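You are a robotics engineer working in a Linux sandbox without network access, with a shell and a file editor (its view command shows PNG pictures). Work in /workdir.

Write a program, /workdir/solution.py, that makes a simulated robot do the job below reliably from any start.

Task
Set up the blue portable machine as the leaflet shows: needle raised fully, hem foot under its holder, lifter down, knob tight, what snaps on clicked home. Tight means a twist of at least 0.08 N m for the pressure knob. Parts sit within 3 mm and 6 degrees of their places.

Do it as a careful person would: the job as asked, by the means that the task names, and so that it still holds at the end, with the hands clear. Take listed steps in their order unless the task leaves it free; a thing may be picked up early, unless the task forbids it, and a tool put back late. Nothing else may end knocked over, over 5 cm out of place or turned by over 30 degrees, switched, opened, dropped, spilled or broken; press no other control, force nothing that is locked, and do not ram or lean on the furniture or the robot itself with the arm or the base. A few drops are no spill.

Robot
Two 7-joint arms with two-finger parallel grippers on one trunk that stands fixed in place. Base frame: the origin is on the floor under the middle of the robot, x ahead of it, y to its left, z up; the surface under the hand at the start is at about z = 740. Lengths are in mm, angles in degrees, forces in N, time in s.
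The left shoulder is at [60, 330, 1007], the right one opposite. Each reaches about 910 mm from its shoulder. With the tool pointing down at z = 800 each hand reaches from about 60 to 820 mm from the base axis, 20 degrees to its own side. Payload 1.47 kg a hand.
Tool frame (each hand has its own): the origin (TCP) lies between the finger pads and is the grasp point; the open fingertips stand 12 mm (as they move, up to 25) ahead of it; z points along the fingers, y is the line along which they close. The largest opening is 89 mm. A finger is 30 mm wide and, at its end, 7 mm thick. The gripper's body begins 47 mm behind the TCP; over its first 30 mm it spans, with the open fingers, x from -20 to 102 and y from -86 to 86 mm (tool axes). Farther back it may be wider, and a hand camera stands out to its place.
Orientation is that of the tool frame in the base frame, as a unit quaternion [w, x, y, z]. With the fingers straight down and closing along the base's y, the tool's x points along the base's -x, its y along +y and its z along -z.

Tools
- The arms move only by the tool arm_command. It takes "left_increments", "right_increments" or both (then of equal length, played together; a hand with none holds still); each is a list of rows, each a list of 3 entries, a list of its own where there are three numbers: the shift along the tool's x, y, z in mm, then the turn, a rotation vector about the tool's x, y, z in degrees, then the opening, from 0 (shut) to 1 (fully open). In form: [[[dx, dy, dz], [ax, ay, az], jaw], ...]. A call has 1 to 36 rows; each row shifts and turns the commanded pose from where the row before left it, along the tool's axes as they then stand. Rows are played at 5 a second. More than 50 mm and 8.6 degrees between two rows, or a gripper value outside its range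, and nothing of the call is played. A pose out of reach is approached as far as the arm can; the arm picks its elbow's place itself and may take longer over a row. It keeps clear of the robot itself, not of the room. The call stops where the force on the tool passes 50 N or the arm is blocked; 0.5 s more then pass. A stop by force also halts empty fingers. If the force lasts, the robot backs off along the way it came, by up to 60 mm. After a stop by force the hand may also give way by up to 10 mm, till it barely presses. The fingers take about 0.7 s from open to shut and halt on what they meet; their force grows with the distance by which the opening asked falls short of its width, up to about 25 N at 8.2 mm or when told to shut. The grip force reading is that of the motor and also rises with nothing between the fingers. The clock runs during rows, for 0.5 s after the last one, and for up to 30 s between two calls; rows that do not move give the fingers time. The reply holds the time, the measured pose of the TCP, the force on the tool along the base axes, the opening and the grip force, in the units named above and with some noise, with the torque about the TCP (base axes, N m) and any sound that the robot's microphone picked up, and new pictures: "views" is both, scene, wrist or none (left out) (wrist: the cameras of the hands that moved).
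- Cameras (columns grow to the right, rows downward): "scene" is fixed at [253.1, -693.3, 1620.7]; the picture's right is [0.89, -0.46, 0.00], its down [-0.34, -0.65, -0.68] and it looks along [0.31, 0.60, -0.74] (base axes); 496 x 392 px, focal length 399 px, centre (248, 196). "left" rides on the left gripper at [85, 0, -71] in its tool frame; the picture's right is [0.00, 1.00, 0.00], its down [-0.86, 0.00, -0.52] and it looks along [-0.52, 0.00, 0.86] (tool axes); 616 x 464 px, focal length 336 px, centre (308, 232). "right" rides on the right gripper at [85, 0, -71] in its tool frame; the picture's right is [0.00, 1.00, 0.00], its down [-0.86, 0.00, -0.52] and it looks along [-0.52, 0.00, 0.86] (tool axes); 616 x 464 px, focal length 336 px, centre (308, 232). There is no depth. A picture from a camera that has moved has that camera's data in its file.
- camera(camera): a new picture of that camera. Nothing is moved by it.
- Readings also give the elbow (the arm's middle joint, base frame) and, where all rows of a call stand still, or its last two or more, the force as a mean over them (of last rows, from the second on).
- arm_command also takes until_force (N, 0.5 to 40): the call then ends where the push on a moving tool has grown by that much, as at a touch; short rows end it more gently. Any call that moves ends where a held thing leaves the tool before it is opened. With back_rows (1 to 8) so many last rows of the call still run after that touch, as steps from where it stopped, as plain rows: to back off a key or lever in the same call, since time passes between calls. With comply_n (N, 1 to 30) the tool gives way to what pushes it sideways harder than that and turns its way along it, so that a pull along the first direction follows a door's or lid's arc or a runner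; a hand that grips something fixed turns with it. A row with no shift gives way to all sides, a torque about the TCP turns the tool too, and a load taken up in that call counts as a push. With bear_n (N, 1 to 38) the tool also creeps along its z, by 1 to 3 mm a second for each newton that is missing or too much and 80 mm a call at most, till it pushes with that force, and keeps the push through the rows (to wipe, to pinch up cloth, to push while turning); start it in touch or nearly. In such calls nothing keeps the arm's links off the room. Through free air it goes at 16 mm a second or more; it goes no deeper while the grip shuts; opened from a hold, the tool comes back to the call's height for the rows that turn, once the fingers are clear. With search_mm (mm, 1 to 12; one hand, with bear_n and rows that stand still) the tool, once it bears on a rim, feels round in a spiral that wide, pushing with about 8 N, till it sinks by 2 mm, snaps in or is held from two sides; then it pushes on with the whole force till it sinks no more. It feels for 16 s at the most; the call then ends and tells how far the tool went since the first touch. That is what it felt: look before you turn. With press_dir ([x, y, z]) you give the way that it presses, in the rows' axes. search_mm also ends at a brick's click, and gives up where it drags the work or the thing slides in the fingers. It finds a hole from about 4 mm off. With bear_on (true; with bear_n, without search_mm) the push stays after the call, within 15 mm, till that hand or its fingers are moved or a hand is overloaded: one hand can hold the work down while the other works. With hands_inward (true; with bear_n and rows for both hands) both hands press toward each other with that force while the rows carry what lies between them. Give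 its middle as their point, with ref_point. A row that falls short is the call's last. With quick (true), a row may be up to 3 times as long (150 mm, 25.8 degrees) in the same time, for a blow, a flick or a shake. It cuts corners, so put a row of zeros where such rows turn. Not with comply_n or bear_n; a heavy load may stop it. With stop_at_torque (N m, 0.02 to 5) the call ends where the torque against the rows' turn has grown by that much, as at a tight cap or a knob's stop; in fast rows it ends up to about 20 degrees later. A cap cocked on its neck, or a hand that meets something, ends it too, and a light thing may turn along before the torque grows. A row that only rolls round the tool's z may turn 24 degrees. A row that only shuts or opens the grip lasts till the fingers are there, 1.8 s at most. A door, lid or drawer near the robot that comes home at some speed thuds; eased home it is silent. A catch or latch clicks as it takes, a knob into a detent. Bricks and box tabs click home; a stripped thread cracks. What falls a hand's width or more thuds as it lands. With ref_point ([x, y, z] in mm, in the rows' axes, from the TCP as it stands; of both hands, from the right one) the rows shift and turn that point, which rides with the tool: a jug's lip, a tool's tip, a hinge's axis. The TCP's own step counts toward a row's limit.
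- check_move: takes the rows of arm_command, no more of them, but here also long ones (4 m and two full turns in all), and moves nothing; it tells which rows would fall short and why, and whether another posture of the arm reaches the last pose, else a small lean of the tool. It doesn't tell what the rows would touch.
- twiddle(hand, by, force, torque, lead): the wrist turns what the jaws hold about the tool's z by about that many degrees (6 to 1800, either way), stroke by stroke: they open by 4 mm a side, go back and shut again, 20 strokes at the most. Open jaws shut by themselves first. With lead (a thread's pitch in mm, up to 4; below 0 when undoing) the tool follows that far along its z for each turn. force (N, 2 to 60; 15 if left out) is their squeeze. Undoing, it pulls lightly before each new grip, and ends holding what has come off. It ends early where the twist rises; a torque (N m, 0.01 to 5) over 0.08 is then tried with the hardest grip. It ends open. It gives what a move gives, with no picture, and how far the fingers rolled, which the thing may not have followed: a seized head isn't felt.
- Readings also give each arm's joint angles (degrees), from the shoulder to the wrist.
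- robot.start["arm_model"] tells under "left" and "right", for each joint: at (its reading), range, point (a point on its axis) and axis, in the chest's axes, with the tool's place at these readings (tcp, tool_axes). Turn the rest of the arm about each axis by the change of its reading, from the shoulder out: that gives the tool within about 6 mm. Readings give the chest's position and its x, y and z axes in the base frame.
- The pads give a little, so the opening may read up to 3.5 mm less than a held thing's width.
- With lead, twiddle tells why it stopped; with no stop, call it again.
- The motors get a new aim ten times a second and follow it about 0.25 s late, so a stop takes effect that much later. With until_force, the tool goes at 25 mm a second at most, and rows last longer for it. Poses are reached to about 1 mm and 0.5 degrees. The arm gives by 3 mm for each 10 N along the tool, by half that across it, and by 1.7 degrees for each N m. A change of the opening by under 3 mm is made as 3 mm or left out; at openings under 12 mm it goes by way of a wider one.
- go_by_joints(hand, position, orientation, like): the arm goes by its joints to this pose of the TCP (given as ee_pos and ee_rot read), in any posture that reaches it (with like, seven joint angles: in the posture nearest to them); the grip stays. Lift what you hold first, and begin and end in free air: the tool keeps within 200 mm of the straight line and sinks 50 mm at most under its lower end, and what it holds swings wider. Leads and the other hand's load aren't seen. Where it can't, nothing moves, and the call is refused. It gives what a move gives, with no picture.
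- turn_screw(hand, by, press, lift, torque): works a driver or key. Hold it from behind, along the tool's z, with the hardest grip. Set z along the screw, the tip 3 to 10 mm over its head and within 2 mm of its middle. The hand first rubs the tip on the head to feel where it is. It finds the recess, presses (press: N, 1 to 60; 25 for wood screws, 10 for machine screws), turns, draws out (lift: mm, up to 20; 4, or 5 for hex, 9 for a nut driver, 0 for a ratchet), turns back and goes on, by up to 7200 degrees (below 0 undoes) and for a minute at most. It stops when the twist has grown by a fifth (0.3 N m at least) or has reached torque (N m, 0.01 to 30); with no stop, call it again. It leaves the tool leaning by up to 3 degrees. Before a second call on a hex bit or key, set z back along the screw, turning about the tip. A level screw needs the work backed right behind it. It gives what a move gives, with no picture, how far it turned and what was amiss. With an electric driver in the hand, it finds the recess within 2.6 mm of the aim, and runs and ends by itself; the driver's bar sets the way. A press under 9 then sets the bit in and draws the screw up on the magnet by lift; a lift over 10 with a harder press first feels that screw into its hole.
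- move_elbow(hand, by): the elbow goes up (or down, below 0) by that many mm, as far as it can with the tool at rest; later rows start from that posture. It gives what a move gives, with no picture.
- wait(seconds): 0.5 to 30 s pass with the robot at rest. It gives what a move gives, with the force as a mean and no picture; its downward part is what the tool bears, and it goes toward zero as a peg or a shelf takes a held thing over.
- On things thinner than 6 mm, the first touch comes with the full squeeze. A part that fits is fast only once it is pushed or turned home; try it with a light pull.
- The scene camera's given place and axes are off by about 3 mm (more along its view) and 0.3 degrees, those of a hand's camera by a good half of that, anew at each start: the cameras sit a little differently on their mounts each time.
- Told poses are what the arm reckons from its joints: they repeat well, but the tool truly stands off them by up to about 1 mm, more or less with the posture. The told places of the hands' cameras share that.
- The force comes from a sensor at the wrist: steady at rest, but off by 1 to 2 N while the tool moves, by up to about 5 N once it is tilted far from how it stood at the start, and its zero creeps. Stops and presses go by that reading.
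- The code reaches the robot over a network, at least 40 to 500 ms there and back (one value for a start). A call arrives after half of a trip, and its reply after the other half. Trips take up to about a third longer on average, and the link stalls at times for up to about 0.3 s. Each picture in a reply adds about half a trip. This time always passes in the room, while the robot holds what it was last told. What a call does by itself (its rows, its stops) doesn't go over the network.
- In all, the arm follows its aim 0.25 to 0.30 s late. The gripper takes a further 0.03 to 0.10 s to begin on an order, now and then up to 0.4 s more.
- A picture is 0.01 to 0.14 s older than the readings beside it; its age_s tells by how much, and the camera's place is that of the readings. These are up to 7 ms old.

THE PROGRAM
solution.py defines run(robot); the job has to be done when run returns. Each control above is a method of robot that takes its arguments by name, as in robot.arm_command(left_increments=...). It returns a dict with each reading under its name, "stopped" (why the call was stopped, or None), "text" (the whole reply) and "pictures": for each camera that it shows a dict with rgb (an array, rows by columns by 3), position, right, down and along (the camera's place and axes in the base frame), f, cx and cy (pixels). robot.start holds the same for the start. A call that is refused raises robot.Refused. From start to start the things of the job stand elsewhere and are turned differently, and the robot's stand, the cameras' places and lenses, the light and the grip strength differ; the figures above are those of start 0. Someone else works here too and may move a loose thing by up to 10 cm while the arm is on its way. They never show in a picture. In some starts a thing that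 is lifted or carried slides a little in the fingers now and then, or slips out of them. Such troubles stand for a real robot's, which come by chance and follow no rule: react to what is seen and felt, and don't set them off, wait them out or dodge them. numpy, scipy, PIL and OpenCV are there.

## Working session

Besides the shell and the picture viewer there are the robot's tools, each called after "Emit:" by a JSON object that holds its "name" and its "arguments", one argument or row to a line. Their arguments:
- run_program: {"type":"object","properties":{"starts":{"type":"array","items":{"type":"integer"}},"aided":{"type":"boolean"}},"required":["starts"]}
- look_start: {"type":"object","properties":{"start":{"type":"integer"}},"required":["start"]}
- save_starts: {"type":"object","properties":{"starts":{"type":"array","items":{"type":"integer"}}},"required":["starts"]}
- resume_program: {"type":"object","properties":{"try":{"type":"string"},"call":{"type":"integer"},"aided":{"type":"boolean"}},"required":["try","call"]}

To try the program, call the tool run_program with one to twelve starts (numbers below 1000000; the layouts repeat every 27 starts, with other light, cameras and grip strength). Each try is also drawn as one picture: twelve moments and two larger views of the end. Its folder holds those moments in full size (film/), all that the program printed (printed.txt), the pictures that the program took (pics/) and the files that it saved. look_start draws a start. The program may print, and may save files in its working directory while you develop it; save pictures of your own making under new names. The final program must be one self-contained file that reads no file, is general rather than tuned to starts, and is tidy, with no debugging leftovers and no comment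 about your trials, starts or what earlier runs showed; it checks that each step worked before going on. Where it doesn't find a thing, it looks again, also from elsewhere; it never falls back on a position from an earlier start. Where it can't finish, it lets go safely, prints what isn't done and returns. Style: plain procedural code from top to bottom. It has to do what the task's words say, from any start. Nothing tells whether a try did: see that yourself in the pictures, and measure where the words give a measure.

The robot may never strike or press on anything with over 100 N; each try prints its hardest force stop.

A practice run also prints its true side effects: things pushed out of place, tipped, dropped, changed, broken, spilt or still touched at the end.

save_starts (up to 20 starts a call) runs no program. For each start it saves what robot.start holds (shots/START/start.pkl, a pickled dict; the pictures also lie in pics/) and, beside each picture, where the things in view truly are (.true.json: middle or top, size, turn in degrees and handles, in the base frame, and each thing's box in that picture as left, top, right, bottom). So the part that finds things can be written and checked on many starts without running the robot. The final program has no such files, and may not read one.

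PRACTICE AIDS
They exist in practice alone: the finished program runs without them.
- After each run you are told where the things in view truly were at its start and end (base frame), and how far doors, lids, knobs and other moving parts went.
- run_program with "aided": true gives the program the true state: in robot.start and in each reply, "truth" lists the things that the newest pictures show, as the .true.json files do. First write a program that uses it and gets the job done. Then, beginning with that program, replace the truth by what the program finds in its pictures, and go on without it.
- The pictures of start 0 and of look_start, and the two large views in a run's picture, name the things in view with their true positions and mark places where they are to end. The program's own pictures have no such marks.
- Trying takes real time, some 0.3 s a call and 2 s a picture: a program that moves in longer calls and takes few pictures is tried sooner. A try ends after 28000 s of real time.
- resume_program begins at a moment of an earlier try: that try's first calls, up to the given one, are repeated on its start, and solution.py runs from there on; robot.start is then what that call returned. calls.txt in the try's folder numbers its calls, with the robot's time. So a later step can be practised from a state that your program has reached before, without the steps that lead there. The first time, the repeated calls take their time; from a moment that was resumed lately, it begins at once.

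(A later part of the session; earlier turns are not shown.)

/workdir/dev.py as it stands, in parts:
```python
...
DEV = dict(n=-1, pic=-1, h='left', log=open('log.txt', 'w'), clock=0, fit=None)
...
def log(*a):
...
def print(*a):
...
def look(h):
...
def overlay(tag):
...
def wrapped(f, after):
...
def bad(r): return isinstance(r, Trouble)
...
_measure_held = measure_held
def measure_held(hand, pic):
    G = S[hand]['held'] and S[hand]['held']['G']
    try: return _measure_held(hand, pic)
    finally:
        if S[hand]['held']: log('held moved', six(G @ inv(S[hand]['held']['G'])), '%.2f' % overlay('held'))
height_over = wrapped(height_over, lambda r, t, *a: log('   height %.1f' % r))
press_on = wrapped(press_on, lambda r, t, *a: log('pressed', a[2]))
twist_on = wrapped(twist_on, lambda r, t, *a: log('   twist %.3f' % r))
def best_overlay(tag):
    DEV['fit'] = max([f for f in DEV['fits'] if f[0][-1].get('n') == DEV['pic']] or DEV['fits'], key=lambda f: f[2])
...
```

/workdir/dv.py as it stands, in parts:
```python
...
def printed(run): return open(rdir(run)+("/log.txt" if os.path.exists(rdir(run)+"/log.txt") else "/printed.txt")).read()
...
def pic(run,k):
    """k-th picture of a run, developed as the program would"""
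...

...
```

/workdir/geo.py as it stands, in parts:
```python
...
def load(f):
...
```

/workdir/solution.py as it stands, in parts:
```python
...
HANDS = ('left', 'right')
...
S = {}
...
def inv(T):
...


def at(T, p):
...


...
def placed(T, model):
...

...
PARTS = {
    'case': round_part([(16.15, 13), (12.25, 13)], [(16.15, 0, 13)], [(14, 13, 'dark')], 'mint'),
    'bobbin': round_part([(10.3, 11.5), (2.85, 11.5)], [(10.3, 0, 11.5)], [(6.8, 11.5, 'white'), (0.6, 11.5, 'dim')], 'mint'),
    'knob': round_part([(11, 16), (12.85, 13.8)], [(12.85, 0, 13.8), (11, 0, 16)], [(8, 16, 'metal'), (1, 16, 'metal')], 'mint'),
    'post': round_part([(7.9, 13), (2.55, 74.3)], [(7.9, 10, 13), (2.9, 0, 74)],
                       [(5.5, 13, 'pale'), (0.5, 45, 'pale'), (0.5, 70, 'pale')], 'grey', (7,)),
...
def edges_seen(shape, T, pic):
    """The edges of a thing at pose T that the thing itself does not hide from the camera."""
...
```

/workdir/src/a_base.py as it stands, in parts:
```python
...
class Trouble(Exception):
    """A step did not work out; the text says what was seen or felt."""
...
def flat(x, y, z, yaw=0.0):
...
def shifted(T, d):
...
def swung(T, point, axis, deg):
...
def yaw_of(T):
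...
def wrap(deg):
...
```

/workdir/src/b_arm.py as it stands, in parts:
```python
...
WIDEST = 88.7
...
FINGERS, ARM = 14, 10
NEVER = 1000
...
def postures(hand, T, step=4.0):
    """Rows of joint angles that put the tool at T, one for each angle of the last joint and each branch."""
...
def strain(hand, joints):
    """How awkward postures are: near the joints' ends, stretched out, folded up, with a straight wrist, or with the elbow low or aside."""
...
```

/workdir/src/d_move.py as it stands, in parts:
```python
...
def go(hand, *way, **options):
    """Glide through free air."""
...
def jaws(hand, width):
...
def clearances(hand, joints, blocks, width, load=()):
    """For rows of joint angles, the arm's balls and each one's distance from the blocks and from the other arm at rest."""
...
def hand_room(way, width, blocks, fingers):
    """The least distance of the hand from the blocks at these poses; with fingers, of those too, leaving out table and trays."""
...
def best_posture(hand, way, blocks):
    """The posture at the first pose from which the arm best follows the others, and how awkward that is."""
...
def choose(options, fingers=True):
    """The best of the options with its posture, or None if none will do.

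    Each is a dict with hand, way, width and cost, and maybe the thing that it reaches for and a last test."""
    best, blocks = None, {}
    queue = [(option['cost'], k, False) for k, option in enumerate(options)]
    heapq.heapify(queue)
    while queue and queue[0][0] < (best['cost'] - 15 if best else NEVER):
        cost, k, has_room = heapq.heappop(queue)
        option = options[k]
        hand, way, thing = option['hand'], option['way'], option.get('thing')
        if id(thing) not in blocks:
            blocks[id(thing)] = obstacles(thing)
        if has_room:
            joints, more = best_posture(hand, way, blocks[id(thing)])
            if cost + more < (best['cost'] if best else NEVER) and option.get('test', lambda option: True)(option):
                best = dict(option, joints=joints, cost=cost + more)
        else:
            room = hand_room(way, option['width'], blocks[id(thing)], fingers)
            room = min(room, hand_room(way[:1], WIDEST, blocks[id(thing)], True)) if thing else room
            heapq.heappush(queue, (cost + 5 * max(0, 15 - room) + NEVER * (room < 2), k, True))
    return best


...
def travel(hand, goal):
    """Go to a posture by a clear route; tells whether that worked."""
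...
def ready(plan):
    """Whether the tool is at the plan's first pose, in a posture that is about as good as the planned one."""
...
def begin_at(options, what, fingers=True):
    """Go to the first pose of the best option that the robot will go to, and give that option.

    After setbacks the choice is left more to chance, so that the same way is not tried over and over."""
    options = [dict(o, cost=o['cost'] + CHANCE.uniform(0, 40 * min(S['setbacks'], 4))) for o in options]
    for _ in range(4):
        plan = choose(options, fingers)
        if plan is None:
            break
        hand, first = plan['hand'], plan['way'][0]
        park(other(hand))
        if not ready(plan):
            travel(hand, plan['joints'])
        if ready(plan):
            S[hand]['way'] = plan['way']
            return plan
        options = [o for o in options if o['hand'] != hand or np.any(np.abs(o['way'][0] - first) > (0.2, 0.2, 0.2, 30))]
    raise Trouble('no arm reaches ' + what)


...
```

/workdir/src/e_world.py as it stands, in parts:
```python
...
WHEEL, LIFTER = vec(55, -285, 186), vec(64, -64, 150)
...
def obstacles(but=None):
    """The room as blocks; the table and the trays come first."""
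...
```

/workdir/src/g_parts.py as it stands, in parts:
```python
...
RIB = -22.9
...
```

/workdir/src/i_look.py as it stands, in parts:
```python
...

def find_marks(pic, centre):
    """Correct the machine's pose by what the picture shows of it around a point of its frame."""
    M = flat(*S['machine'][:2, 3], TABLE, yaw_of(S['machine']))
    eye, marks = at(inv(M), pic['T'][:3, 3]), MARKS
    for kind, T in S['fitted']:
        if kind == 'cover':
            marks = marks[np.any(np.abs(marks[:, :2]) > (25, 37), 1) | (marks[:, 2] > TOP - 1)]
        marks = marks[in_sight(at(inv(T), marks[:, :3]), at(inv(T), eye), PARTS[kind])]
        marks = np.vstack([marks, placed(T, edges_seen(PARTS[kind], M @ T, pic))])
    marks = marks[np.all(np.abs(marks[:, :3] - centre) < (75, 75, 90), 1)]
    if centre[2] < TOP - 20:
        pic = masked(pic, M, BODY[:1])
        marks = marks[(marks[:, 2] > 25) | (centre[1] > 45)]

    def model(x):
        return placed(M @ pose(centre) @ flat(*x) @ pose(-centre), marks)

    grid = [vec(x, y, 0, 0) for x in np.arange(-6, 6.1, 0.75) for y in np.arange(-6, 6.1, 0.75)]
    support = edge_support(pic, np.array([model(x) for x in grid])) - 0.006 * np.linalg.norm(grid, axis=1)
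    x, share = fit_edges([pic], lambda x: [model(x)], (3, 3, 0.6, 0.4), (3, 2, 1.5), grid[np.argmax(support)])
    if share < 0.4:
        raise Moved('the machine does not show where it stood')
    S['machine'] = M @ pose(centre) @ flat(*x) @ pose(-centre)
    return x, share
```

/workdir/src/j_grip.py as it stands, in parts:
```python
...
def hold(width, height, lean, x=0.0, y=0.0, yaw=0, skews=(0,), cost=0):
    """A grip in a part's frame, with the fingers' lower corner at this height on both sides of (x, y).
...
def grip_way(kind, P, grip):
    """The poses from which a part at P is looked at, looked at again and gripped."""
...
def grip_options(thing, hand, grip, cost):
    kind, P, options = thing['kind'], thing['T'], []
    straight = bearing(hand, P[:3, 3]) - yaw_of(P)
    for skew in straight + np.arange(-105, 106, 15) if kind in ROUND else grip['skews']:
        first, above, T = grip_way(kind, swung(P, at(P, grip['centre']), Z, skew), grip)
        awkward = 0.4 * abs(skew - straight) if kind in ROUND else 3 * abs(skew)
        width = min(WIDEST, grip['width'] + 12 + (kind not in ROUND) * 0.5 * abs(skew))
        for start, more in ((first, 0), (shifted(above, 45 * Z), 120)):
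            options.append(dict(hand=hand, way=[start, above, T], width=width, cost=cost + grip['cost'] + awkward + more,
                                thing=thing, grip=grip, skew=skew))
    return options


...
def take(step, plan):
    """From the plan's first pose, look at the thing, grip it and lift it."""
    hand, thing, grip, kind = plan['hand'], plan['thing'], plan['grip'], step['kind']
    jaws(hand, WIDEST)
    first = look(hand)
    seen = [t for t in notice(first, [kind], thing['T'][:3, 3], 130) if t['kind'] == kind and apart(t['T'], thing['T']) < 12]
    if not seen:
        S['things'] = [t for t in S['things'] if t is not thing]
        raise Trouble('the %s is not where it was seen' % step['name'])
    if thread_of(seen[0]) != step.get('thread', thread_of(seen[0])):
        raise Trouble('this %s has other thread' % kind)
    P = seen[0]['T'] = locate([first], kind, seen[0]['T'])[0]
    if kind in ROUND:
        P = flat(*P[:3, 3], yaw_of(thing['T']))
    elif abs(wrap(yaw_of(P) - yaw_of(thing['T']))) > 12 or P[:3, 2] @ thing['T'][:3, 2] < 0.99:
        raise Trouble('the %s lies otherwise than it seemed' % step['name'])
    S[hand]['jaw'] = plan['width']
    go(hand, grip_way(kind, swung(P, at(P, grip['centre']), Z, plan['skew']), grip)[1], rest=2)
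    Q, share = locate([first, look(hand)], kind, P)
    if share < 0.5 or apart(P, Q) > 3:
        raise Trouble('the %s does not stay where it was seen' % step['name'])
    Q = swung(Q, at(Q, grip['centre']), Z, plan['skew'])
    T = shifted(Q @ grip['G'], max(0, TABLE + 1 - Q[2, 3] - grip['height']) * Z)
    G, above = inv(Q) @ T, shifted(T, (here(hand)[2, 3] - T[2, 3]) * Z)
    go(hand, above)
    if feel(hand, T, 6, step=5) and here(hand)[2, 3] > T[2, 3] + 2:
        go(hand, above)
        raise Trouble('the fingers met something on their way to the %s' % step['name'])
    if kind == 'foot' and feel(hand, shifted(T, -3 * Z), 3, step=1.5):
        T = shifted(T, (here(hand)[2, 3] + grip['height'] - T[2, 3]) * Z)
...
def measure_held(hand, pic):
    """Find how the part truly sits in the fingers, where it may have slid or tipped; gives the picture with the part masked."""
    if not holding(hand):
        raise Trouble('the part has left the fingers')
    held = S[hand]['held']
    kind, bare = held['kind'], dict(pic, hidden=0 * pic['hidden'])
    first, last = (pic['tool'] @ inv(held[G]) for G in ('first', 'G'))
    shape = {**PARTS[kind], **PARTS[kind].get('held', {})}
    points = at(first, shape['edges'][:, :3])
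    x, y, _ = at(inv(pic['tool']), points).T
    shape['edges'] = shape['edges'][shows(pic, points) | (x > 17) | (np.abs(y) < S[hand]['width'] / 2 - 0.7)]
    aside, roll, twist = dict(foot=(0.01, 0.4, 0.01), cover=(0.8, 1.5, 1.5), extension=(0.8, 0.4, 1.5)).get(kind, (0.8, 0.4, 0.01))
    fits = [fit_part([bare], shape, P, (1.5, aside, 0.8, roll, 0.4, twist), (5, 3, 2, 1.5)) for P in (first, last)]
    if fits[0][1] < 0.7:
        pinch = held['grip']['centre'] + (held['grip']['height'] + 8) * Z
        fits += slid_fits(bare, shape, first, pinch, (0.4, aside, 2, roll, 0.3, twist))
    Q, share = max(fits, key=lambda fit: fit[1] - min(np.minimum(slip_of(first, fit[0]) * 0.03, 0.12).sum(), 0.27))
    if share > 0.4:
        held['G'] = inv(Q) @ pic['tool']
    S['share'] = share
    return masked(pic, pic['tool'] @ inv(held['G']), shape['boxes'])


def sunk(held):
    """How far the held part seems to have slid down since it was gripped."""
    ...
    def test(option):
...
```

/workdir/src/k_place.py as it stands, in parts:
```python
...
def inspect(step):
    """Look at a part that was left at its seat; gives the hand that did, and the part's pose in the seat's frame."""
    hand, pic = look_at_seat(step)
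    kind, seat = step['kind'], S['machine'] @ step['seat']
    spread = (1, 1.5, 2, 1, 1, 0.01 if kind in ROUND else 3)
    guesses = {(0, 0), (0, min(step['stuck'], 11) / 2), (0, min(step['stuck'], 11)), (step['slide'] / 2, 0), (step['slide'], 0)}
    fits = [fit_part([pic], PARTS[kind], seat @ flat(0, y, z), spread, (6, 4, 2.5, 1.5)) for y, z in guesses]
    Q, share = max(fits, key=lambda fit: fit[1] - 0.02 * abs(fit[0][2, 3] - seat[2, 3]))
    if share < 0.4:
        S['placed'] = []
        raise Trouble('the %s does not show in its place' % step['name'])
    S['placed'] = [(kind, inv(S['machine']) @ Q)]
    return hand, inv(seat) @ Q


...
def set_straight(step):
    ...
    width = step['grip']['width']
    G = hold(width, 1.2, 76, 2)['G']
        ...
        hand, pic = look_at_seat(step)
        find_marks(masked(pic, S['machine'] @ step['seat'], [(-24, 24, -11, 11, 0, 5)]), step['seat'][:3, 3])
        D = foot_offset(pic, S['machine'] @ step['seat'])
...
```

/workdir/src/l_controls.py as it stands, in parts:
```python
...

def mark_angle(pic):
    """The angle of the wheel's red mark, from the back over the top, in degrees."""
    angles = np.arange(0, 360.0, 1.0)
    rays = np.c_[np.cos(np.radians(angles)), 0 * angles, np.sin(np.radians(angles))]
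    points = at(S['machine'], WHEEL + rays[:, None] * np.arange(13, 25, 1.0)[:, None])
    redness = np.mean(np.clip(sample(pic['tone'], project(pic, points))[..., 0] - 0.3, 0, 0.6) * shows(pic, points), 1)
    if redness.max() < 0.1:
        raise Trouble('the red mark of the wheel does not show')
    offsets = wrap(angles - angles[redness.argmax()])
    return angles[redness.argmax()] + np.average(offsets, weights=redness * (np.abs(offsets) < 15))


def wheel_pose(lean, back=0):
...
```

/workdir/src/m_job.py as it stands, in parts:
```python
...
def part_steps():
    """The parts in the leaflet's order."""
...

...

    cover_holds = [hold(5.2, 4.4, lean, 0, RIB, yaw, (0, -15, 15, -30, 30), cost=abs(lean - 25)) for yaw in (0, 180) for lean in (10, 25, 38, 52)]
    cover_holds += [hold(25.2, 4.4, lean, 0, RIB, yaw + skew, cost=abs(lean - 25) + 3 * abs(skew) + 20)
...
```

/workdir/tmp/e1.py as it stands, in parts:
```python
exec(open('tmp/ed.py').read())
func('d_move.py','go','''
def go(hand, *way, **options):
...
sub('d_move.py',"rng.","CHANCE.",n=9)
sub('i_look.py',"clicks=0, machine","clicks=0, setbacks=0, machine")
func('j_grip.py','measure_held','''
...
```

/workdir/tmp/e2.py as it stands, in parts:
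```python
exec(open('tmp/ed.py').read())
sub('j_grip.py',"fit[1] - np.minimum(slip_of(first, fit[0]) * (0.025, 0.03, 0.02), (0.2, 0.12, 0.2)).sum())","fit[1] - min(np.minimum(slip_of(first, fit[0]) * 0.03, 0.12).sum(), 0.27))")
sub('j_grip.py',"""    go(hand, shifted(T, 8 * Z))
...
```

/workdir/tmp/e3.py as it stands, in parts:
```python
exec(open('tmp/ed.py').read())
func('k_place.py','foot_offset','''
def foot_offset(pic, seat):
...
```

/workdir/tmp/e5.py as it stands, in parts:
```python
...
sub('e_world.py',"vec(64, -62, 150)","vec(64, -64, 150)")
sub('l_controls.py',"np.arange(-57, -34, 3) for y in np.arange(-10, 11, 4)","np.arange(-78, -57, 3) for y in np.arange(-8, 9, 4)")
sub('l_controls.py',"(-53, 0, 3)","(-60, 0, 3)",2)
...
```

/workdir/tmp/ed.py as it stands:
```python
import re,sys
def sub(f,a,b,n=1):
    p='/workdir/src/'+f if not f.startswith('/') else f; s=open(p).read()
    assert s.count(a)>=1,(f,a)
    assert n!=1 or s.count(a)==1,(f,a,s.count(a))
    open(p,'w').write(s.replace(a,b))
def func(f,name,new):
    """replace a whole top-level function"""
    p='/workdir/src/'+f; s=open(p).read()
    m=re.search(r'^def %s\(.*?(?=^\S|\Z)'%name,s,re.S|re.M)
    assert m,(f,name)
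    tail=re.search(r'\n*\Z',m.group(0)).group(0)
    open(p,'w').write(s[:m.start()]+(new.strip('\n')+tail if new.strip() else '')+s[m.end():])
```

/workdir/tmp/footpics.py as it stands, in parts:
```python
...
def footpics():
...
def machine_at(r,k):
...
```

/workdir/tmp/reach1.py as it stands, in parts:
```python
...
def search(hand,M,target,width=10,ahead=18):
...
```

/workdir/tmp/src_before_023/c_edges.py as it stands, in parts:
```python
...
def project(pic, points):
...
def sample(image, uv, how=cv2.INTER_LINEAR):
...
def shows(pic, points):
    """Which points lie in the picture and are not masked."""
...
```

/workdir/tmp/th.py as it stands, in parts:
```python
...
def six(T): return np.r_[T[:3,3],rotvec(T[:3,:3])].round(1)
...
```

View /workdir/tmp/o.png

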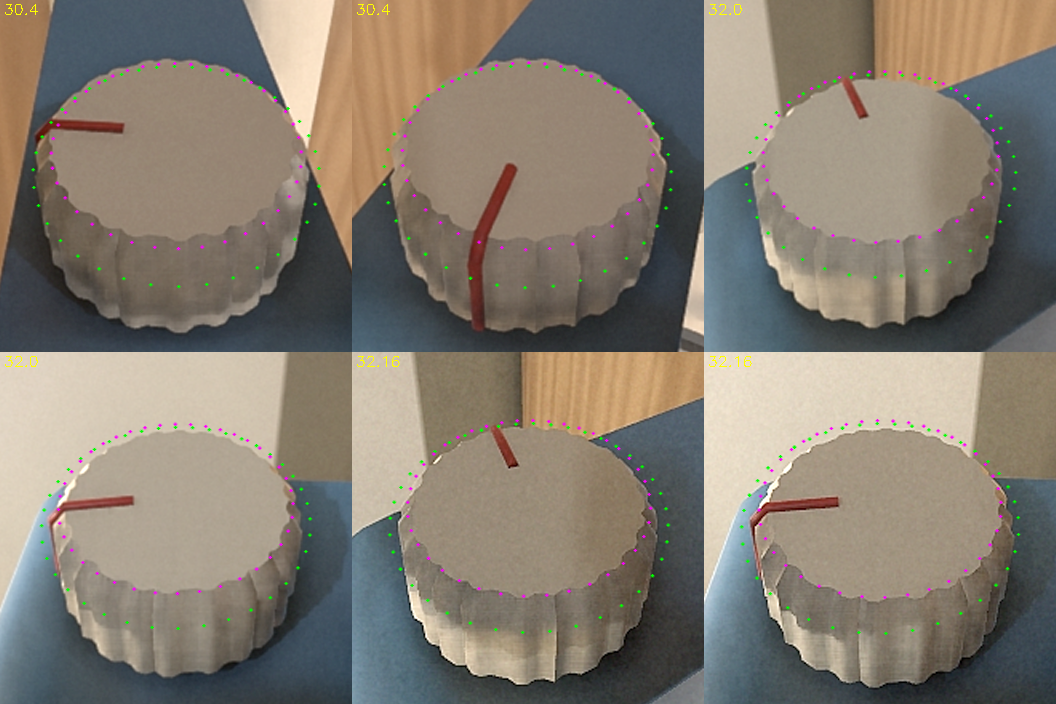

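```bash
cd /workdir; cat > tmp/e4.py <<'EOF'
exec(open('tmp/ed.py').read())
func('l_controls.py','mark_angle','''
def mark_angle(pic):
    """The way that the red mark on the wheel's face points, from the back over the top, in degrees."""
    grid = np.array([(x, 0, z) for x in np.arange(-23, 23, 0.25) for z in np.arange(-23, 23, 0.25) if x * x + z * z < 23 ** 2])
    points = at(S['machine'], WHEEL - 5 * Y + grid)
    red = grid[(sample(pic['tone'], project(pic, points))[:, 0] > 0.6) & shows(pic, points)]
    if not 100 < len(red) < 1200:
        raise Trouble('the red mark of the wheel does not show')
    along = np.linalg.svd(red - red.mean(0), full_matrices=False)[2][0]
    x, _, z = along * np.sign(along @ red.mean(0))
    return np.degrees(np.arctan2(z, x))
''')
sub('i_look.py',"def find_marks(pic, centre):","def find_marks(pic, centre, least=0.4):")
sub('i_look.py',"    if share < 0.4:\n        raise Moved","    if share < least:\n        raise Moved")
sub('k_place.py',"[(-24, 24, -11, 11, 0, 5)]), step['seat'][:3, 3])","[(-24, 24, -11, 11, 0, 5)]), step['seat'][:3, 3], 0.25)")
EOF
python3 tmp/e4.py; cat > tmp/t5.py <<'EOF'
exec(open('tmp/footpics.py').read())
for d in sorted(glob.glob('runs/03[02]_*')):
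    r='%d.%s'%(int(d[5:8]),d.split('start')[1]); L=printed(r).split('\n')
    ks=[int(re.search(r'P(\d+) pic',L[i-1]).group(1)) for i,l in enumerate(L) if l.startswith('mark ')]
    if not ks: continue
    ps=[pic(r,k) for k in ks]; M=S['machine']=machine_at(r,ks[0])
    out=[]
    for p in ps:
        grid = np.array([(x, 0, z) for x in np.arange(-23, 23, 0.25) for z in np.arange(-23, 23, 0.25) if x * x + z * z < 23 ** 2])
        t=sample(p['tone'], project(p, at(M,WHEEL-5*Y+grid)))[:,0]; red=grid[t>0.6]
        out.append('%.0f/%.0f(%d %.1f %.1f)'%(mark_angle(p),np.degrees(np.arctan2(red[:,2].mean(),red[:,0].mean())),len(red),np.median(t),t.max()))
    print(r,round(M[0,3]),*out)
EOF
python3 tmp/t5.py
```

```text
30.12 591 -10/-10(454 0.1 1.1) 31/30(458 0.1 1.1) 70/71(490 0.1 1.1) 103/105(433 0.1 1.2) 93/93(436 0.1 1.2)
30.4 592 -9/-13(466 0.1 1.2) 30/27(484 0.2 1.1) 68/67(555 0.2 1.2) 104/104(502 0.2 1.2) 95/94(508 0.1 1.2)
30.6 593 -10/-11(432 0.1 1.1) 29/27(446 0.1 1.1) 67/67(535 0.1 1.2) 105/106(470 0.1 1.1) 94/95(466 0.1 1.1)
30.7 593 -10/-9(441 0.1 1.1) 30/28(463 0.1 1.1) 67/67(512 0.1 1.1) 104/105(448 0.1 1.1) 94/95(467 0.1 1.1)
32.0 641 -10/-4(393 0.1 1.0) 30/29(381 0.1 1.0) 66/72(396 0.1 1.0) 99/106(438 0.1 1.0)
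32.1 592 -10/-7(346 0.1 1.0) 30/31(362 0.1 1.0) 69/71(424 0.1 1.1) 102/102(398 0.1 1.2) 94/95(385 0.1 1.2)
32.13 644 -10/-8(355 0.1 1.0) 29/32(367 0.1 1.0) 67/74(360 0.1 0.9) 98/103(367 0.1 1.0) 102/107(352 0.1 0.9)
32.14 642 -10/-13(478 0.1 1.1) 29/27(499 0.1 1.1) 67/63(497 0.1 1.0) 106/102(541 0.1 1.2) 103/99(531 0.1 1.2)
32.16 641 -10/-6(477 0.2 1.2) 30/29(473 0.1 1.1) 68/74(488 0.1 1.1) 98/108(565 0.1 1.0)
32.8 642 -10/-9(405 0.1 1.0) 29/30(435 0.1 1.0) 68/69(452 0.1 1.0) 106/106(469 0.1 1.1) 99/99(468 0.1 1.2)
```

```bash
cd /workdir; ls runs/032_start3/state*; cat > tmp/t6.py <<'EOF'
from dv import *
import time
S.update(pickle.load(open(sorted(glob.glob('runs/032_start3/state*'))[-1],'rb'))); S['setbacks']=0
step={s['name']:s for s in part_steps()}['hook cover']
M=S['machine']; print(M[:3,3], [(t['kind'],t['T'][:3,3].round()) for t in S['things']])
S['things']=[t for t in S['things'] if t['kind']!='cover']
def best(T):
    thing=dict(kind='cover',T=T); S['things'].append(thing)
    o=[x for h in HANDS for g in step['holds']+step['other_holds'] for x in grip_options(thing,h,g,0)]
    p=choose(o); S['things'].pop()
    return '-' if p is None else '%s%d'%(p['hand'][0],p['cost'])
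for yaw in (-51,):
  for dx in (0,-20,-40,-60):
    t=time.time(); print(yaw,dx,[best(flat(845+dx,75+dy,740,yaw)) for dy in (-30,0,30,60)],'%.0fs'%(time.time()-t),flush=True)
EOF
python3 tmp/t6.py; sed -n '/^def strain/,/^def /p' src/b_arm.py
```

```text
runs/032_start3/state_0023.pkl
runs/032_start3/state_0056.pkl
runs/032_start3/state_0089.pkl
[642.68 134.18 740.28] [('bobbin', array([520., 355., 743.])), ('knob', array([628., 318., 743.])), ('foot', array([527., 424., 757.])), ('cap', array([ 545., -289.,  751.])), ('reel', array([ 602., -272.,  745.])), ('reel', array([ 584., -210.,  745.])), ('felt', array([ 463., -246.,  749.])), ('felt', array([ 482., -308.,  749.])), ('post', array([ 655., -240.,  747.])), ('cap', array([ 523., -228.,  744.])), ('post', array([ 641., -192.,  745.])), ('extension', array([521.,  59., 740.]))]
-51 0 ['-', '-', '-', 'l151'] 3s
-51 -20 ['-', '-', '-', '-'] 3s
-51 -40 ['-', '-', '-', '-'] 3s
-51 -60 ['-', '-', '-', '-'] 3s
def strain(hand, joints):
    """How awkward postures are: near the joints' ends, stretched out, folded up, with a straight wrist, or with the elbow low or aside."""
    arm = links(hand, joints)
    spare = np.minimum(joints - LOW, HIGH - joints)
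    cost = np.sum(np.maximum(0, 25 - spare) ** 2, 1) * 0.2 + NEVER * (spare.min(1) < 3) + 0.15 * np.maximum(0, 20 - np.abs(joints[:, 5])) ** 2
    upper, span = arm['elbow'] - SHOULDER[hand], arm['wrist'] - SHOULDER[hand]
    length = np.linalg.norm(span, axis=1)
    cost += 0.08 * np.maximum(0, length - 610) ** 2 + 0.02 * np.maximum(0, 300 - length) ** 2 + NEVER * ((length > 646) | (length < 205))
    side = np.cross(span, Z)
    cost += 0.15 * np.abs(np.sum(upper * side, 1)) / (np.linalg.norm(side, axis=1) + 1)
    cost += 0.3 * np.maximum(0, 60 - upper[:, 2]) + np.maximum(0, np.abs(joints[:, 0]) - 90)
    return cost + 0.15 * (np.abs(joints[:, 2]) + 0.5 * np.abs(joints[:, 4]))
```

```bash
cd /workdir; cat > tmp/t7.py <<'EOF'
exec(open('tmp/t6.py').read().split('def best')[0].replace("print(M","(M"))
T=flat(845,75,740,-51); thing=dict(kind='cover',T=T); S['things'].append(thing)
blocks=obstacles(thing)
for x in (0,-11):
  for lean in (52,60,66,72,78):
    row=[]
    for skew in (-8,0,8,15,22):
        g=hold(5.2,4.4,lean,x,RIB,0,(skew,))
        o=grip_options(thing,'left',g,0)[1]; way=o['way']
        room=[hand_room([w],o['width'],blocks,True) for w in way]
        q=postures('left',way[2])
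        if len(q):
            gap=clearances('left',q,blocks,0)[1][:,-ARM:].min(1); st=strain('left',q); k=np.argmax(gap-1000*(st>=NEVER))
            row.append('%3d %3d %3d|%4d %4d'%(*room,gap[k],min(st[k],9999)))
        else: row.append('%3d %3d %3d|         '%tuple(room))
    print(x,lean,'   '.join(row))
EOF
python3 tmp/t7.py; sed -n '/^def hand_balls/,/^def block/p' src/b_arm.py; grep -n "FOREARM\|^ARM\|^FINGERS" src/b_arm.py
```

```text
0 52 -21 -21 -21| -12  164   -38 -38 -38| -26  198   -51 -51 -51| -43   43   -62 -62 -59| -59  265   -71 -71 -62| -62  162
0 60 -21 -21 -18|   3  159   -37 -37 -31| -11  162   -52 -52 -33| -29  203   -66 -53 -47| -47  202   -75 -53 -52| -45  168
0 66 -25 -15 -23|   8  146   -37 -28 -29|  -1  192   -48 -36 -41| -19  107   -60 -40 -43| -36  163   -66 -43 -43| -32  114
0 72 -28 -18 -33|   8  143   -41 -30 -39|  -2  201   -45 -38 -39|  -7   31   -55 -38 -39| -19  169   -59 -43 -39| -20  158
0 78 -28 -32 -35|   8  117   -31 -33 -49|   2   43   -35 -42 -53| -12  216   -45 -42 -53| -33  368   -45 -42 -53| -43  266
-11 52 -24 -24 -24|  -4  144   -41 -41 -41| -18  183   -54 -54 -53| -34  152   -67 -67 -53| -50   97   -78 -73 -55| -55  219
-11 60 -27 -21 -19|  12  136   -39 -29 -29|  -2  186   -49 -43 -33| -21   93   -58 -53 -39| -39  122   -68 -53 -45| -38   72
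-11 66 -32 -17 -26|  15  137   -44 -25 -30|   7  190   -55 -33 -43| -11  115   -58 -36 -43| -28  171   -59 -36 -44| -26  260
-11 72 -35 -19 -39|  17   56   -45 -28 -39|   5  197   -45 -38 -39|  -1  120   -47 -44 -39| -15  141   -52 -44 -41| -20   42
-11 78 -31 -33 -41|   9   29   -31 -33 -53|   6   83   -35 -42 -53|  -4  109   -44 -42 -53| -25  152   -45 -42 -53| -43   45
def hand_balls(width):
    """The hand as balls (x, y, z, radius) in the tool's frame; the first ones are the fingers."""
    w, tip = width / 2, tip_depth(width)
    half = [(x, w + 4, tip - 4, 4) for x in (-11, 0, 11)]
    half += [(x, w + 6, tip - z, 6) for x in (-9, 9) for z in (14, 26)]
    half += [(x, w + 10, tip - 42, 11) for x in (-7, 7)]
    half += [(0, w + 26, tip - 56, 17), (0, w + 30, tip - 72, 17), (0, 28, -75, 29), (0, 18, -115, 39)]
    balls = [(x, s * y, z, r) for x, y, z, r in half for s in (1, -1)]
    balls += [(-42, y, z, 17) for y in (-18, 18) for z in (-93, -112)]
    return np.array(balls + [(87, 0, -81, 24), (58, 0, -108, 18), (0, 0, -160, 44), (0, 0, -205, 48), (0, 0, -245, 52)])


def arm_balls(hand, joints, width, load=()):
    """Centres of the balls of hand, load and arm for rows of joint angles, and their radii."""
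    arm = links(hand, joints)
    tool = np.vstack([np.reshape(load, (-1, 4)), hand_balls(width)])
    centres = [np.einsum('nij,kj->nki', arm['R'], tool[:, :3]) + arm['p'][:, None]]
    forward, bulge = arm['axes'][:, 4] * SENSE[hand][4], arm['axes'][:, 5] * np.sign(SHOULDER[hand][1])
    centres += [(arm['wrist'] - back * forward + aside * bulge)[:, None] for back, aside, _ in FOREARM] + [arm['elbow'][:, None]]
    return np.concatenate(centres, 1), np.r_[tool[:, 3], FOREARM[:, 2], 92]


def block(T, x0, x1, y0, y1, z0, z1):
11:FOREARM = np.array([(0, 0, 58), (0, 55, 46), (60, 62, 38), (115, 40, 42), (160, 10, 54), (220, 0, 60), (290, 0, 78)])
12:FINGERS, ARM = 14, 10
114:    centres += [(arm['wrist'] - back * forward + aside * bulge)[:, None] for back, aside, _ in FOREARM] + [arm['elbow'][:, None]]
115:    return np.concatenate(centres, 1), np.r_[tool[:, 3], FOREARM[:, 2], 92]
```

```bash
cd /workdir; sed -i 's/for skew in (-8,0,8,15,22)/for skew in (-50,-42,-35,-28,-20)/; s/for lean in (52,60,66,72,78)/for lean in (45,52,58,64,70)/' tmp/t7.py; python3 tmp/t7.py
```

```text
0 45  32  31  28|             28  28  23|             24  26  20|             18  18  18|              4   4   4|   0 1159
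0 52  34  27  17|             28  27  23|             24  24  19|             16  16  16|              3   3   6|  13  188
0 58  35  11   0|             28  26  21|             24  21  19|             14  15  15|              0   1   5|  23  194
0 64  23  -2 -13|             29  20   9|             24  19  14|             12  15  11|             -2   3  -3|  29  228
0 70   7 -18 -29|             30   7  -3|             25  18   1|             11  12   1|             -5  -1  -9|  33  224
-11 45  25  25  21|             21  22  16|             17  20  13|             11  11  11|              0   0   0|   5  279
-11 52  27  25  20|             21  21  17|             17  17  12|              9   9   9|             -3  -3   0|  17  246
-11 58  28  16   5|             21  19  17|             17  15  12|              7   8   8|             -7  -5   0|  28  247
-11 64  29   3  -7|             22  18  14|             17  13  12|              6   8   4|             -9  -2  -9|  33  145
-11 70  12 -12 -24|             24  12   1|             18  11   1|              7   6   1|            -10  -5 -15|  39   71
```

```bash
cd /workdir; sed -i 's/hold(5.2, 4.4, lean, 0, RIB, yaw, (0, -15, 15, -30, 30), cost=abs(lean - 25)) for yaw in (0, 180) for lean in (10, 25, 38, 52)\]/hold(5.2, 4.4, lean, 0, RIB, yaw, range(-32, 33, 4), cost=abs(lean - 25)) for yaw in (0, 180) for lean in (10, 25, 38, 52, 58)]/' src/m_job.py; cat > tmp/t6b.py <<'EOF'
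exec(open('tmp/t6.py').read().split('for yaw in')[0].replace("print(M","(M"))
for dx,dy,yaw in ((0,0,-51),(3,0,-51),(-3,0,-51),(0,-3,-51),(0,3,-51),(0,0,-48),(0,0,-54)):
    t=time.time(); print(dx,dy,yaw,best(flat(845+dx,75+dy,740,yaw)),'%.0fs'%(time.time()-t),flush=True)
EOF
python3 tmp/t6b.py; grep -n "NEVER =" src/*; python3 - <<'EOF'
import json,glob
for f in sorted(glob.glob('/workdir/shots/3/**/*.true.json',recursive=True)):
    for t in json.load(open(f)):
        if 'cover' in t['name']: print(t)
EOF
```

```text
0 0 -51 - 2s
3 0 -51 - 2s
-3 0 -51 - 2s
0 -3 -51 - 2s
0 3 -51 - 2s
0 0 -48 - 2s
0 0 -54 - 2s
src/b_arm.py:13:NEVER = 1000Traceback (most recent call last):
  File "<stdin>", line 4, in <module>
TypeError: string indices must be integers, not 'str'
```

```bash
cd /workdir; cat > tmp/t7.py <<'EOF'
exec(open('tmp/t6.py').read().split('def best')[0].replace("print(M","(M"))
T=flat(845,75,740,-51); thing=dict(kind='cover',T=T); S['things'].append(thing)
blocks=obstacles(thing)
for lean in (52,58):
    for skew in (-24,-22,-20):
        g=hold(5.2,4.4,lean,0,RIB,0,(skew,))
        for o in grip_options(thing,'left',g,0):
            way=o['way']
            print(lean,skew,o['cost'],[round(hand_room([w],o['width'],blocks,True)) for w in way],round(hand_room(way[:1],WIDEST,blocks,True)),[len(postures('left',w)) for w in way],best_posture('left',way,blocks)[1])
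EOF
python3 tmp/t7.py; python3 - <<'EOF'
import json,glob
for f in sorted(glob.glob('/workdir/shots/3/**/*.true.json',recursive=True)):
    d=json.load(open(f))
    for t in d.get('things',[]):
        if 'cover' in t['name']: print(t)
EOF
```

```text
52 -24 72 [23, 9, 13] -9 [27, 0, 0] 1257.2260768704693
52 -24 192 [9, 9, 13] -12 [22, 0, 0] 1274.8802846920687
52 -22 66 [19, 6, 10] -13 [34, 28, 21] 1223.242912106469
52 -22 186 [6, 6, 10] -13 [30, 28, 21] 1236.4266957914635
52 -20 60 [16, 3, 6] -17 [38, 28, 32] 185.0452450732706
52 -20 180 [3, 3, 6] -13 [33, 28, 32] 197.69599857385626
58 -24 72 [25, 8, 11] 1 [32, 24, 0] 1235.823393974896
58 -24 192 [7, 8, 11] -13 [32, 24, 0] 1237.888285845948
58 -22 66 [21, 4, 9] -2 [35, 31, 29] 186.8203433805656
58 -22 186 [3, 4, 9] -15 [33, 31, 29] 194.16724588927252
58 -20 60 [18, 1, 6] -4 [36, 32, 29] 151.50140581452197
58 -20 180 [0, 1, 6] -16 [36, 32, 29] 160.19570253764311
{'name': 'hook cover', 'centre': [845.0, 75.0, 746.0], 'size': [73.0, 48.0, 12.0], 'yaw': -141.0, 'tilt': 0, 'foot_top_z': [740.0, 752.0]}
{'name': 'hook cover', 'centre': [845.0, 75.0, 746.0], 'size': [73.0, 48.0, 12.0], 'yaw': -141.0, 'tilt': 0, 'foot_top_z': [740.0, 752.0], 'box': [358, 306, 385, 316]}
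{'name': 'hook cover', 'centre': [845.0, 75.0, 746.0], 'size': [73.0, 48.0, 12.0], 'yaw': -141.0, 'tilt': 0, 'foot_top_z': [740.0, 752.0]}
```

```bash
cd /workdir; python3 - <<'EOF'
exec(open('tmp/ed.py').read())
sub('j_grip.py',"for start, more in ((first, 0), (shifted(above, 45 * Z), 120)):","""aside = [(shifted(first, 30 * side * T[:3, 1]), 100) for side in (1, -1)]
        for start, more in [(first, 0), (shifted(above, 45 * Z), 120)] + aside:""")
EOF
python3 tmp/t6b.py; sed -n '/^def follow/,/^def /p' src/b_arm.py
```

```text
0 0 -51 - 4s
3 0 -51 - 4s
-3 0 -51 - 4s
0 -3 -51 - 4s
0 3 -51 - 4s
0 0 -48 - 4s
0 0 -54 - 4s
def follow(hand, joints, T):
    """The least change of the joints that takes the tool to a nearby pose, and what it then misses by."""
    for _ in range(3):
        arm = links(hand, joints)
        miss = np.c_[T[:3, 3] - arm['p'], 200 * np.radians(rotvec(T[:3, :3] @ arm['R'].transpose(0, 2, 1)))]
        J = np.concatenate([np.cross(arm['axes'], arm['p'][:, None] - arm['pivots']), 200 * arm['axes']], 2)
        step = J @ np.linalg.solve(J.transpose(0, 2, 1) @ J + 4 * np.eye(6), miss[..., None])
        joints = joints + np.clip(np.degrees(step[..., 0]), -25, 25)
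    return joints, np.linalg.norm(miss, axis=1)


def tip_depth(width):
```

```bash
cd /workdir; sed -i 's/for skew in (-24,-22,-20)/for skew in (-22,-20)/; s/for lean in (52,58)/for lean in (52,58,62)/' tmp/t7.py; python3 tmp/t7.py
```

```text
52 -22 66 [19, 6, 10] -13 [34, 28, 21] 1223.242912106469
52 -22 186 [6, 6, 10] -13 [30, 28, 21] 1236.4266957914635
52 -22 166 [-8, 6, 10] -19 [40, 28, 21] 1197.3424381354832
52 -22 166 [24, 6, 10] 10 [0, 28, 21] inf
52 -20 60 [16, 3, 6] -17 [38, 28, 32] 185.0452450732706
52 -20 180 [3, 3, 6] -13 [33, 28, 32] 197.69599857385626
52 -20 160 [-11, 3, 6] -19 [39, 28, 32] 172.09565658276304
52 -20 160 [27, 3, 6] 7 [0, 28, 32] inf
58 -22 66 [21, 4, 9] -2 [35, 31, 29] 186.8203433805656
58 -22 186 [3, 4, 9] -15 [33, 31, 29] 194.16724588927252
58 -22 166 [1, 4, 9] -6 [45, 31, 29] 167.56675569750058
58 -22 166 [14, 4, 9] -1 [0, 31, 29] inf
58 -20 60 [18, 1, 6] -4 [36, 32, 29] 151.50140581452197
58 -20 180 [0, 1, 6] -16 [36, 32, 29] 160.19570253764311
58 -20 160 [-3, 1, 6] -6 [44, 32, 29] 145.33914952107818
58 -20 160 [18, 1, 6] -3 [0, 32, 29] inf
62 -22 66 [25, 5, 3] 7 [35, 32, 28] 173.5469787399943
62 -22 186 [2, 5, 3] -16 [32, 32, 28] 178.0733001097043
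62 -22 166 [8, 5, 3] 1 [46, 32, 28] 155.27768414205985
62 -22 166 [8, 5, 3] -7 [0, 32, 28] inf
62 -20 60 [22, 2, 0] 7 [37, 32, 29] 139.80047586485904
62 -20 180 [-2, 2, 0] -18 [37, 32, 29] 145.38267900065318
62 -20 160 [5, 2, 0] 0 [43, 32, 29] 133.3336868032331
62 -20 160 [13, 2, 0] -9 [20, 32, 29] 1733.6820250678406
```

```bash
cd /workdir; python3 - <<'EOF'
exec(open('tmp/ed.py').read())
sub('j_grip.py',"""aside = [(shifted(first, 30 * side * T[:3, 1]), 100) for side in (1, -1)]
        for start, more in [(first, 0), (shifted(above, 45 * Z), 120)] + aside:""","""for start, gape, more in ((first, WIDEST, 0), (shifted(above, 45 * Z), WIDEST, 120), (first, max(width, 46), 140)):""")
sub('j_grip.py',"thing=thing, grip=grip, skew=skew))","thing=thing, grip=grip, skew=skew, gape=gape))")
sub('j_grip.py',"    jaws(hand, WIDEST)\n    first = look(hand)","    first = look(hand)")
sub('d_move.py',"hand_room(way[:1], WIDEST, blocks[id(thing)], True)","hand_room(way[:1], option['gape'], blocks[id(thing)], True)")
sub('d_move.py',"""        if not ready(plan):
            travel(hand, plan['joints'])
        if ready(plan):
""","""        if plan.get('gape', WIDEST) < S[hand]['jaw']:
            jaws(hand, plan['gape'])
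        if not ready(plan):
            travel(hand, plan['joints'])
        if ready(plan):
            if 'gape' in plan:
                jaws(hand, plan['gape'])
""")
sub('d_move.py',"maybe the thing that it reaches for and a last test.","maybe a last test,\n    or the thing that it reaches for and the opening (gape) with which it first looks at that.")
sub('j_grip.py',"""    S[hand]['jaw'] = plan['width']
    go(hand, grip_way(kind, swung(P, at(P, grip['centre']), Z, plan['skew']), grip)[1], rest=2)""","""    skew = plan['skew'] and plan['skew'] + wrap(yaw_of(thing['T']) - yaw_of(P))
    S[hand]['jaw'] = plan['width']
    go(hand, grip_way(kind, swung(P, at(P, grip['centre']), Z, skew), grip)[1], rest=2)""")
sub('j_grip.py',"Q = swung(Q, at(Q, grip['centre']), Z, plan['skew'])","Q = swung(Q, at(Q, grip['centre']), Z, skew)")
sub('m_job.py',"range(-32, 33, 4), cost=abs(lean - 25)) for yaw in (0, 180) for lean in (10, 25, 38, 52, 58)]","range(-32, 33, 2), cost=abs(lean - 25))\n                   for yaw in (0, 180) for lean in (10, 25, 38, 50, 57)]")
EOF
python3 tmp/t6b.py
```

```text
0 0 -51 l476 5s
3 0 -51 l459 5s
-3 0 -51 l500 5s
0 -3 -51 l489 5s
0 3 -51 l470 5s
0 0 -48 l479 5s
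0 0 -54 l455 5s
```

```bash
cd /workdir; python3 - <<'EOF'
exec(open('tmp/ed.py').read())
sub('j_grip.py',"    S['share'] = share\n","")
sub('/workdir/dev.py',"""    G = S[hand]['held'] and S[hand]['held']['G']
    try: return _measure_held(hand, pic)
    finally:
        if S[hand]['held']: log('held moved', six(G @ inv(S[hand]['held']['G'])), '%.2f' % overlay('held'))""","""    try: return _measure_held(hand, pic)
    finally:
        held = S[hand]['held']
        if held:
            P = pic['tool'] @ inv(held['G']); share = max(f[2] for f in DEV['fits'] if f[0][-1].get('n') == pic['n'])
            DEV['fit'] = [pic], [placed(P, edges_seen(PARTS[held['kind']], P, pic))], share
            log('held moved', six(held['first'] @ inv(held['G'])), '%.2f' % overlay('held'))""")
sub('/workdir/dev.py',"press_on = wrapped(","gauge = wrapped(gauge, lambda r, t, h, *a: bad(r) or log('gauged %.1f' % sunk(S[h]['held'])))\npress_on = wrapped(")
sub('/workdir/tmp/th.py',"S['share']","SH[0]",n=9)
EOF
sed -i "s/^import time/import time\nSH=[0.9]/" tmp/th.py; python3 build.py dev.py; python3 -m pyflakes solution.py 2>&1 | head; python3 -c "import ast;ast.parse(open('solution.py').read())"; cat sm.py
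```

```text
python3.13: No module named pyflakes
"""python3 sm.py 32 [starts] - one line for each step that was not plain"""
import sys,re,glob
for d in sorted(glob.glob('runs/%03d_start*'%int(sys.argv[1])),key=lambda d:int(d.split('start')[1])):
    n=d.split('start')[1]
    if sys.argv[2:] and n not in sys.argv[2:]: continue
    print('--',n)
    L=open(d+'/log.txt').read()
    for sec in L.split('=====')[1:]:
        ls=sec.split('\n'); head=re.sub(r' cpu.*|fit |call ','',ls[0]).strip(); out=[]; c=0
        for l in ls[1:]:
            m=re.match(r'  #(\d+)',l)
            if m: c=int(m.group(1))
            l=re.sub(' +',' ',l).replace('[ ','[')
            if l.startswith('!!'): out.append('%d %s'%(c,l[3:].replace('Trying again: ','').replace('; the commanded pose is now the measured one','')[:110]))
            elif m and re.search('blocked|leant|passed|thud|crack',l): out.append('%d %s'%(c,re.sub(r'.* w \S+','',l)[:80]))
            elif l.startswith('foot offset'): out.append(l[12:])
            elif l.startswith('begin_at a bare'): out.append('%d regrip'%c)
            elif l.startswith('travel refused'): out.append('%d noroute'%c)
        if out or 'END' in head: print(' ',head,'|',' | '.join(out))
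```

```bash
cd /workdir; cat > chk.py <<'EOF'
import dis,builtins,types,sys
src=open('solution.py').read(); code=compile(src,'solution.py','exec')
defined={i.argval for i in dis.get_instructions(code) if i.opname in('STORE_NAME','STORE_GLOBAL')}|set(dir(builtins))
used=set()
def walk(c):
    for i in dis.get_instructions(c):
        if i.opname in('LOAD_GLOBAL','LOAD_NAME'):
            used.add(i.argval)
            if i.argval not in defined: print('undefined',i.argval,c.co_name)
    for k in c.co_consts:
        if isinstance(k,types.CodeType): walk(k)
walk(code)
if sys.argv[1:]: print('unused',defined-used-set(dir(builtins)))
EOF
python3 chk.py; python3 - <<'EOF'
import re
p='/workdir/sm.py'; s=open(p).read()
s=s.replace("            elif l.startswith('foot offset')","            elif l.startswith('held moved') and max(abs(float(v)) for v in re.findall(r'-?\\d+\\.\\d*',l)[:6])>3: out.append('%d %s'%(c,l[5:]))\n            elif l.startswith('gauged'): out.append(l)\n            elif l.startswith('foot offset')")
open(p,'w').write(s)
EOF
```

```text
(no output)
```

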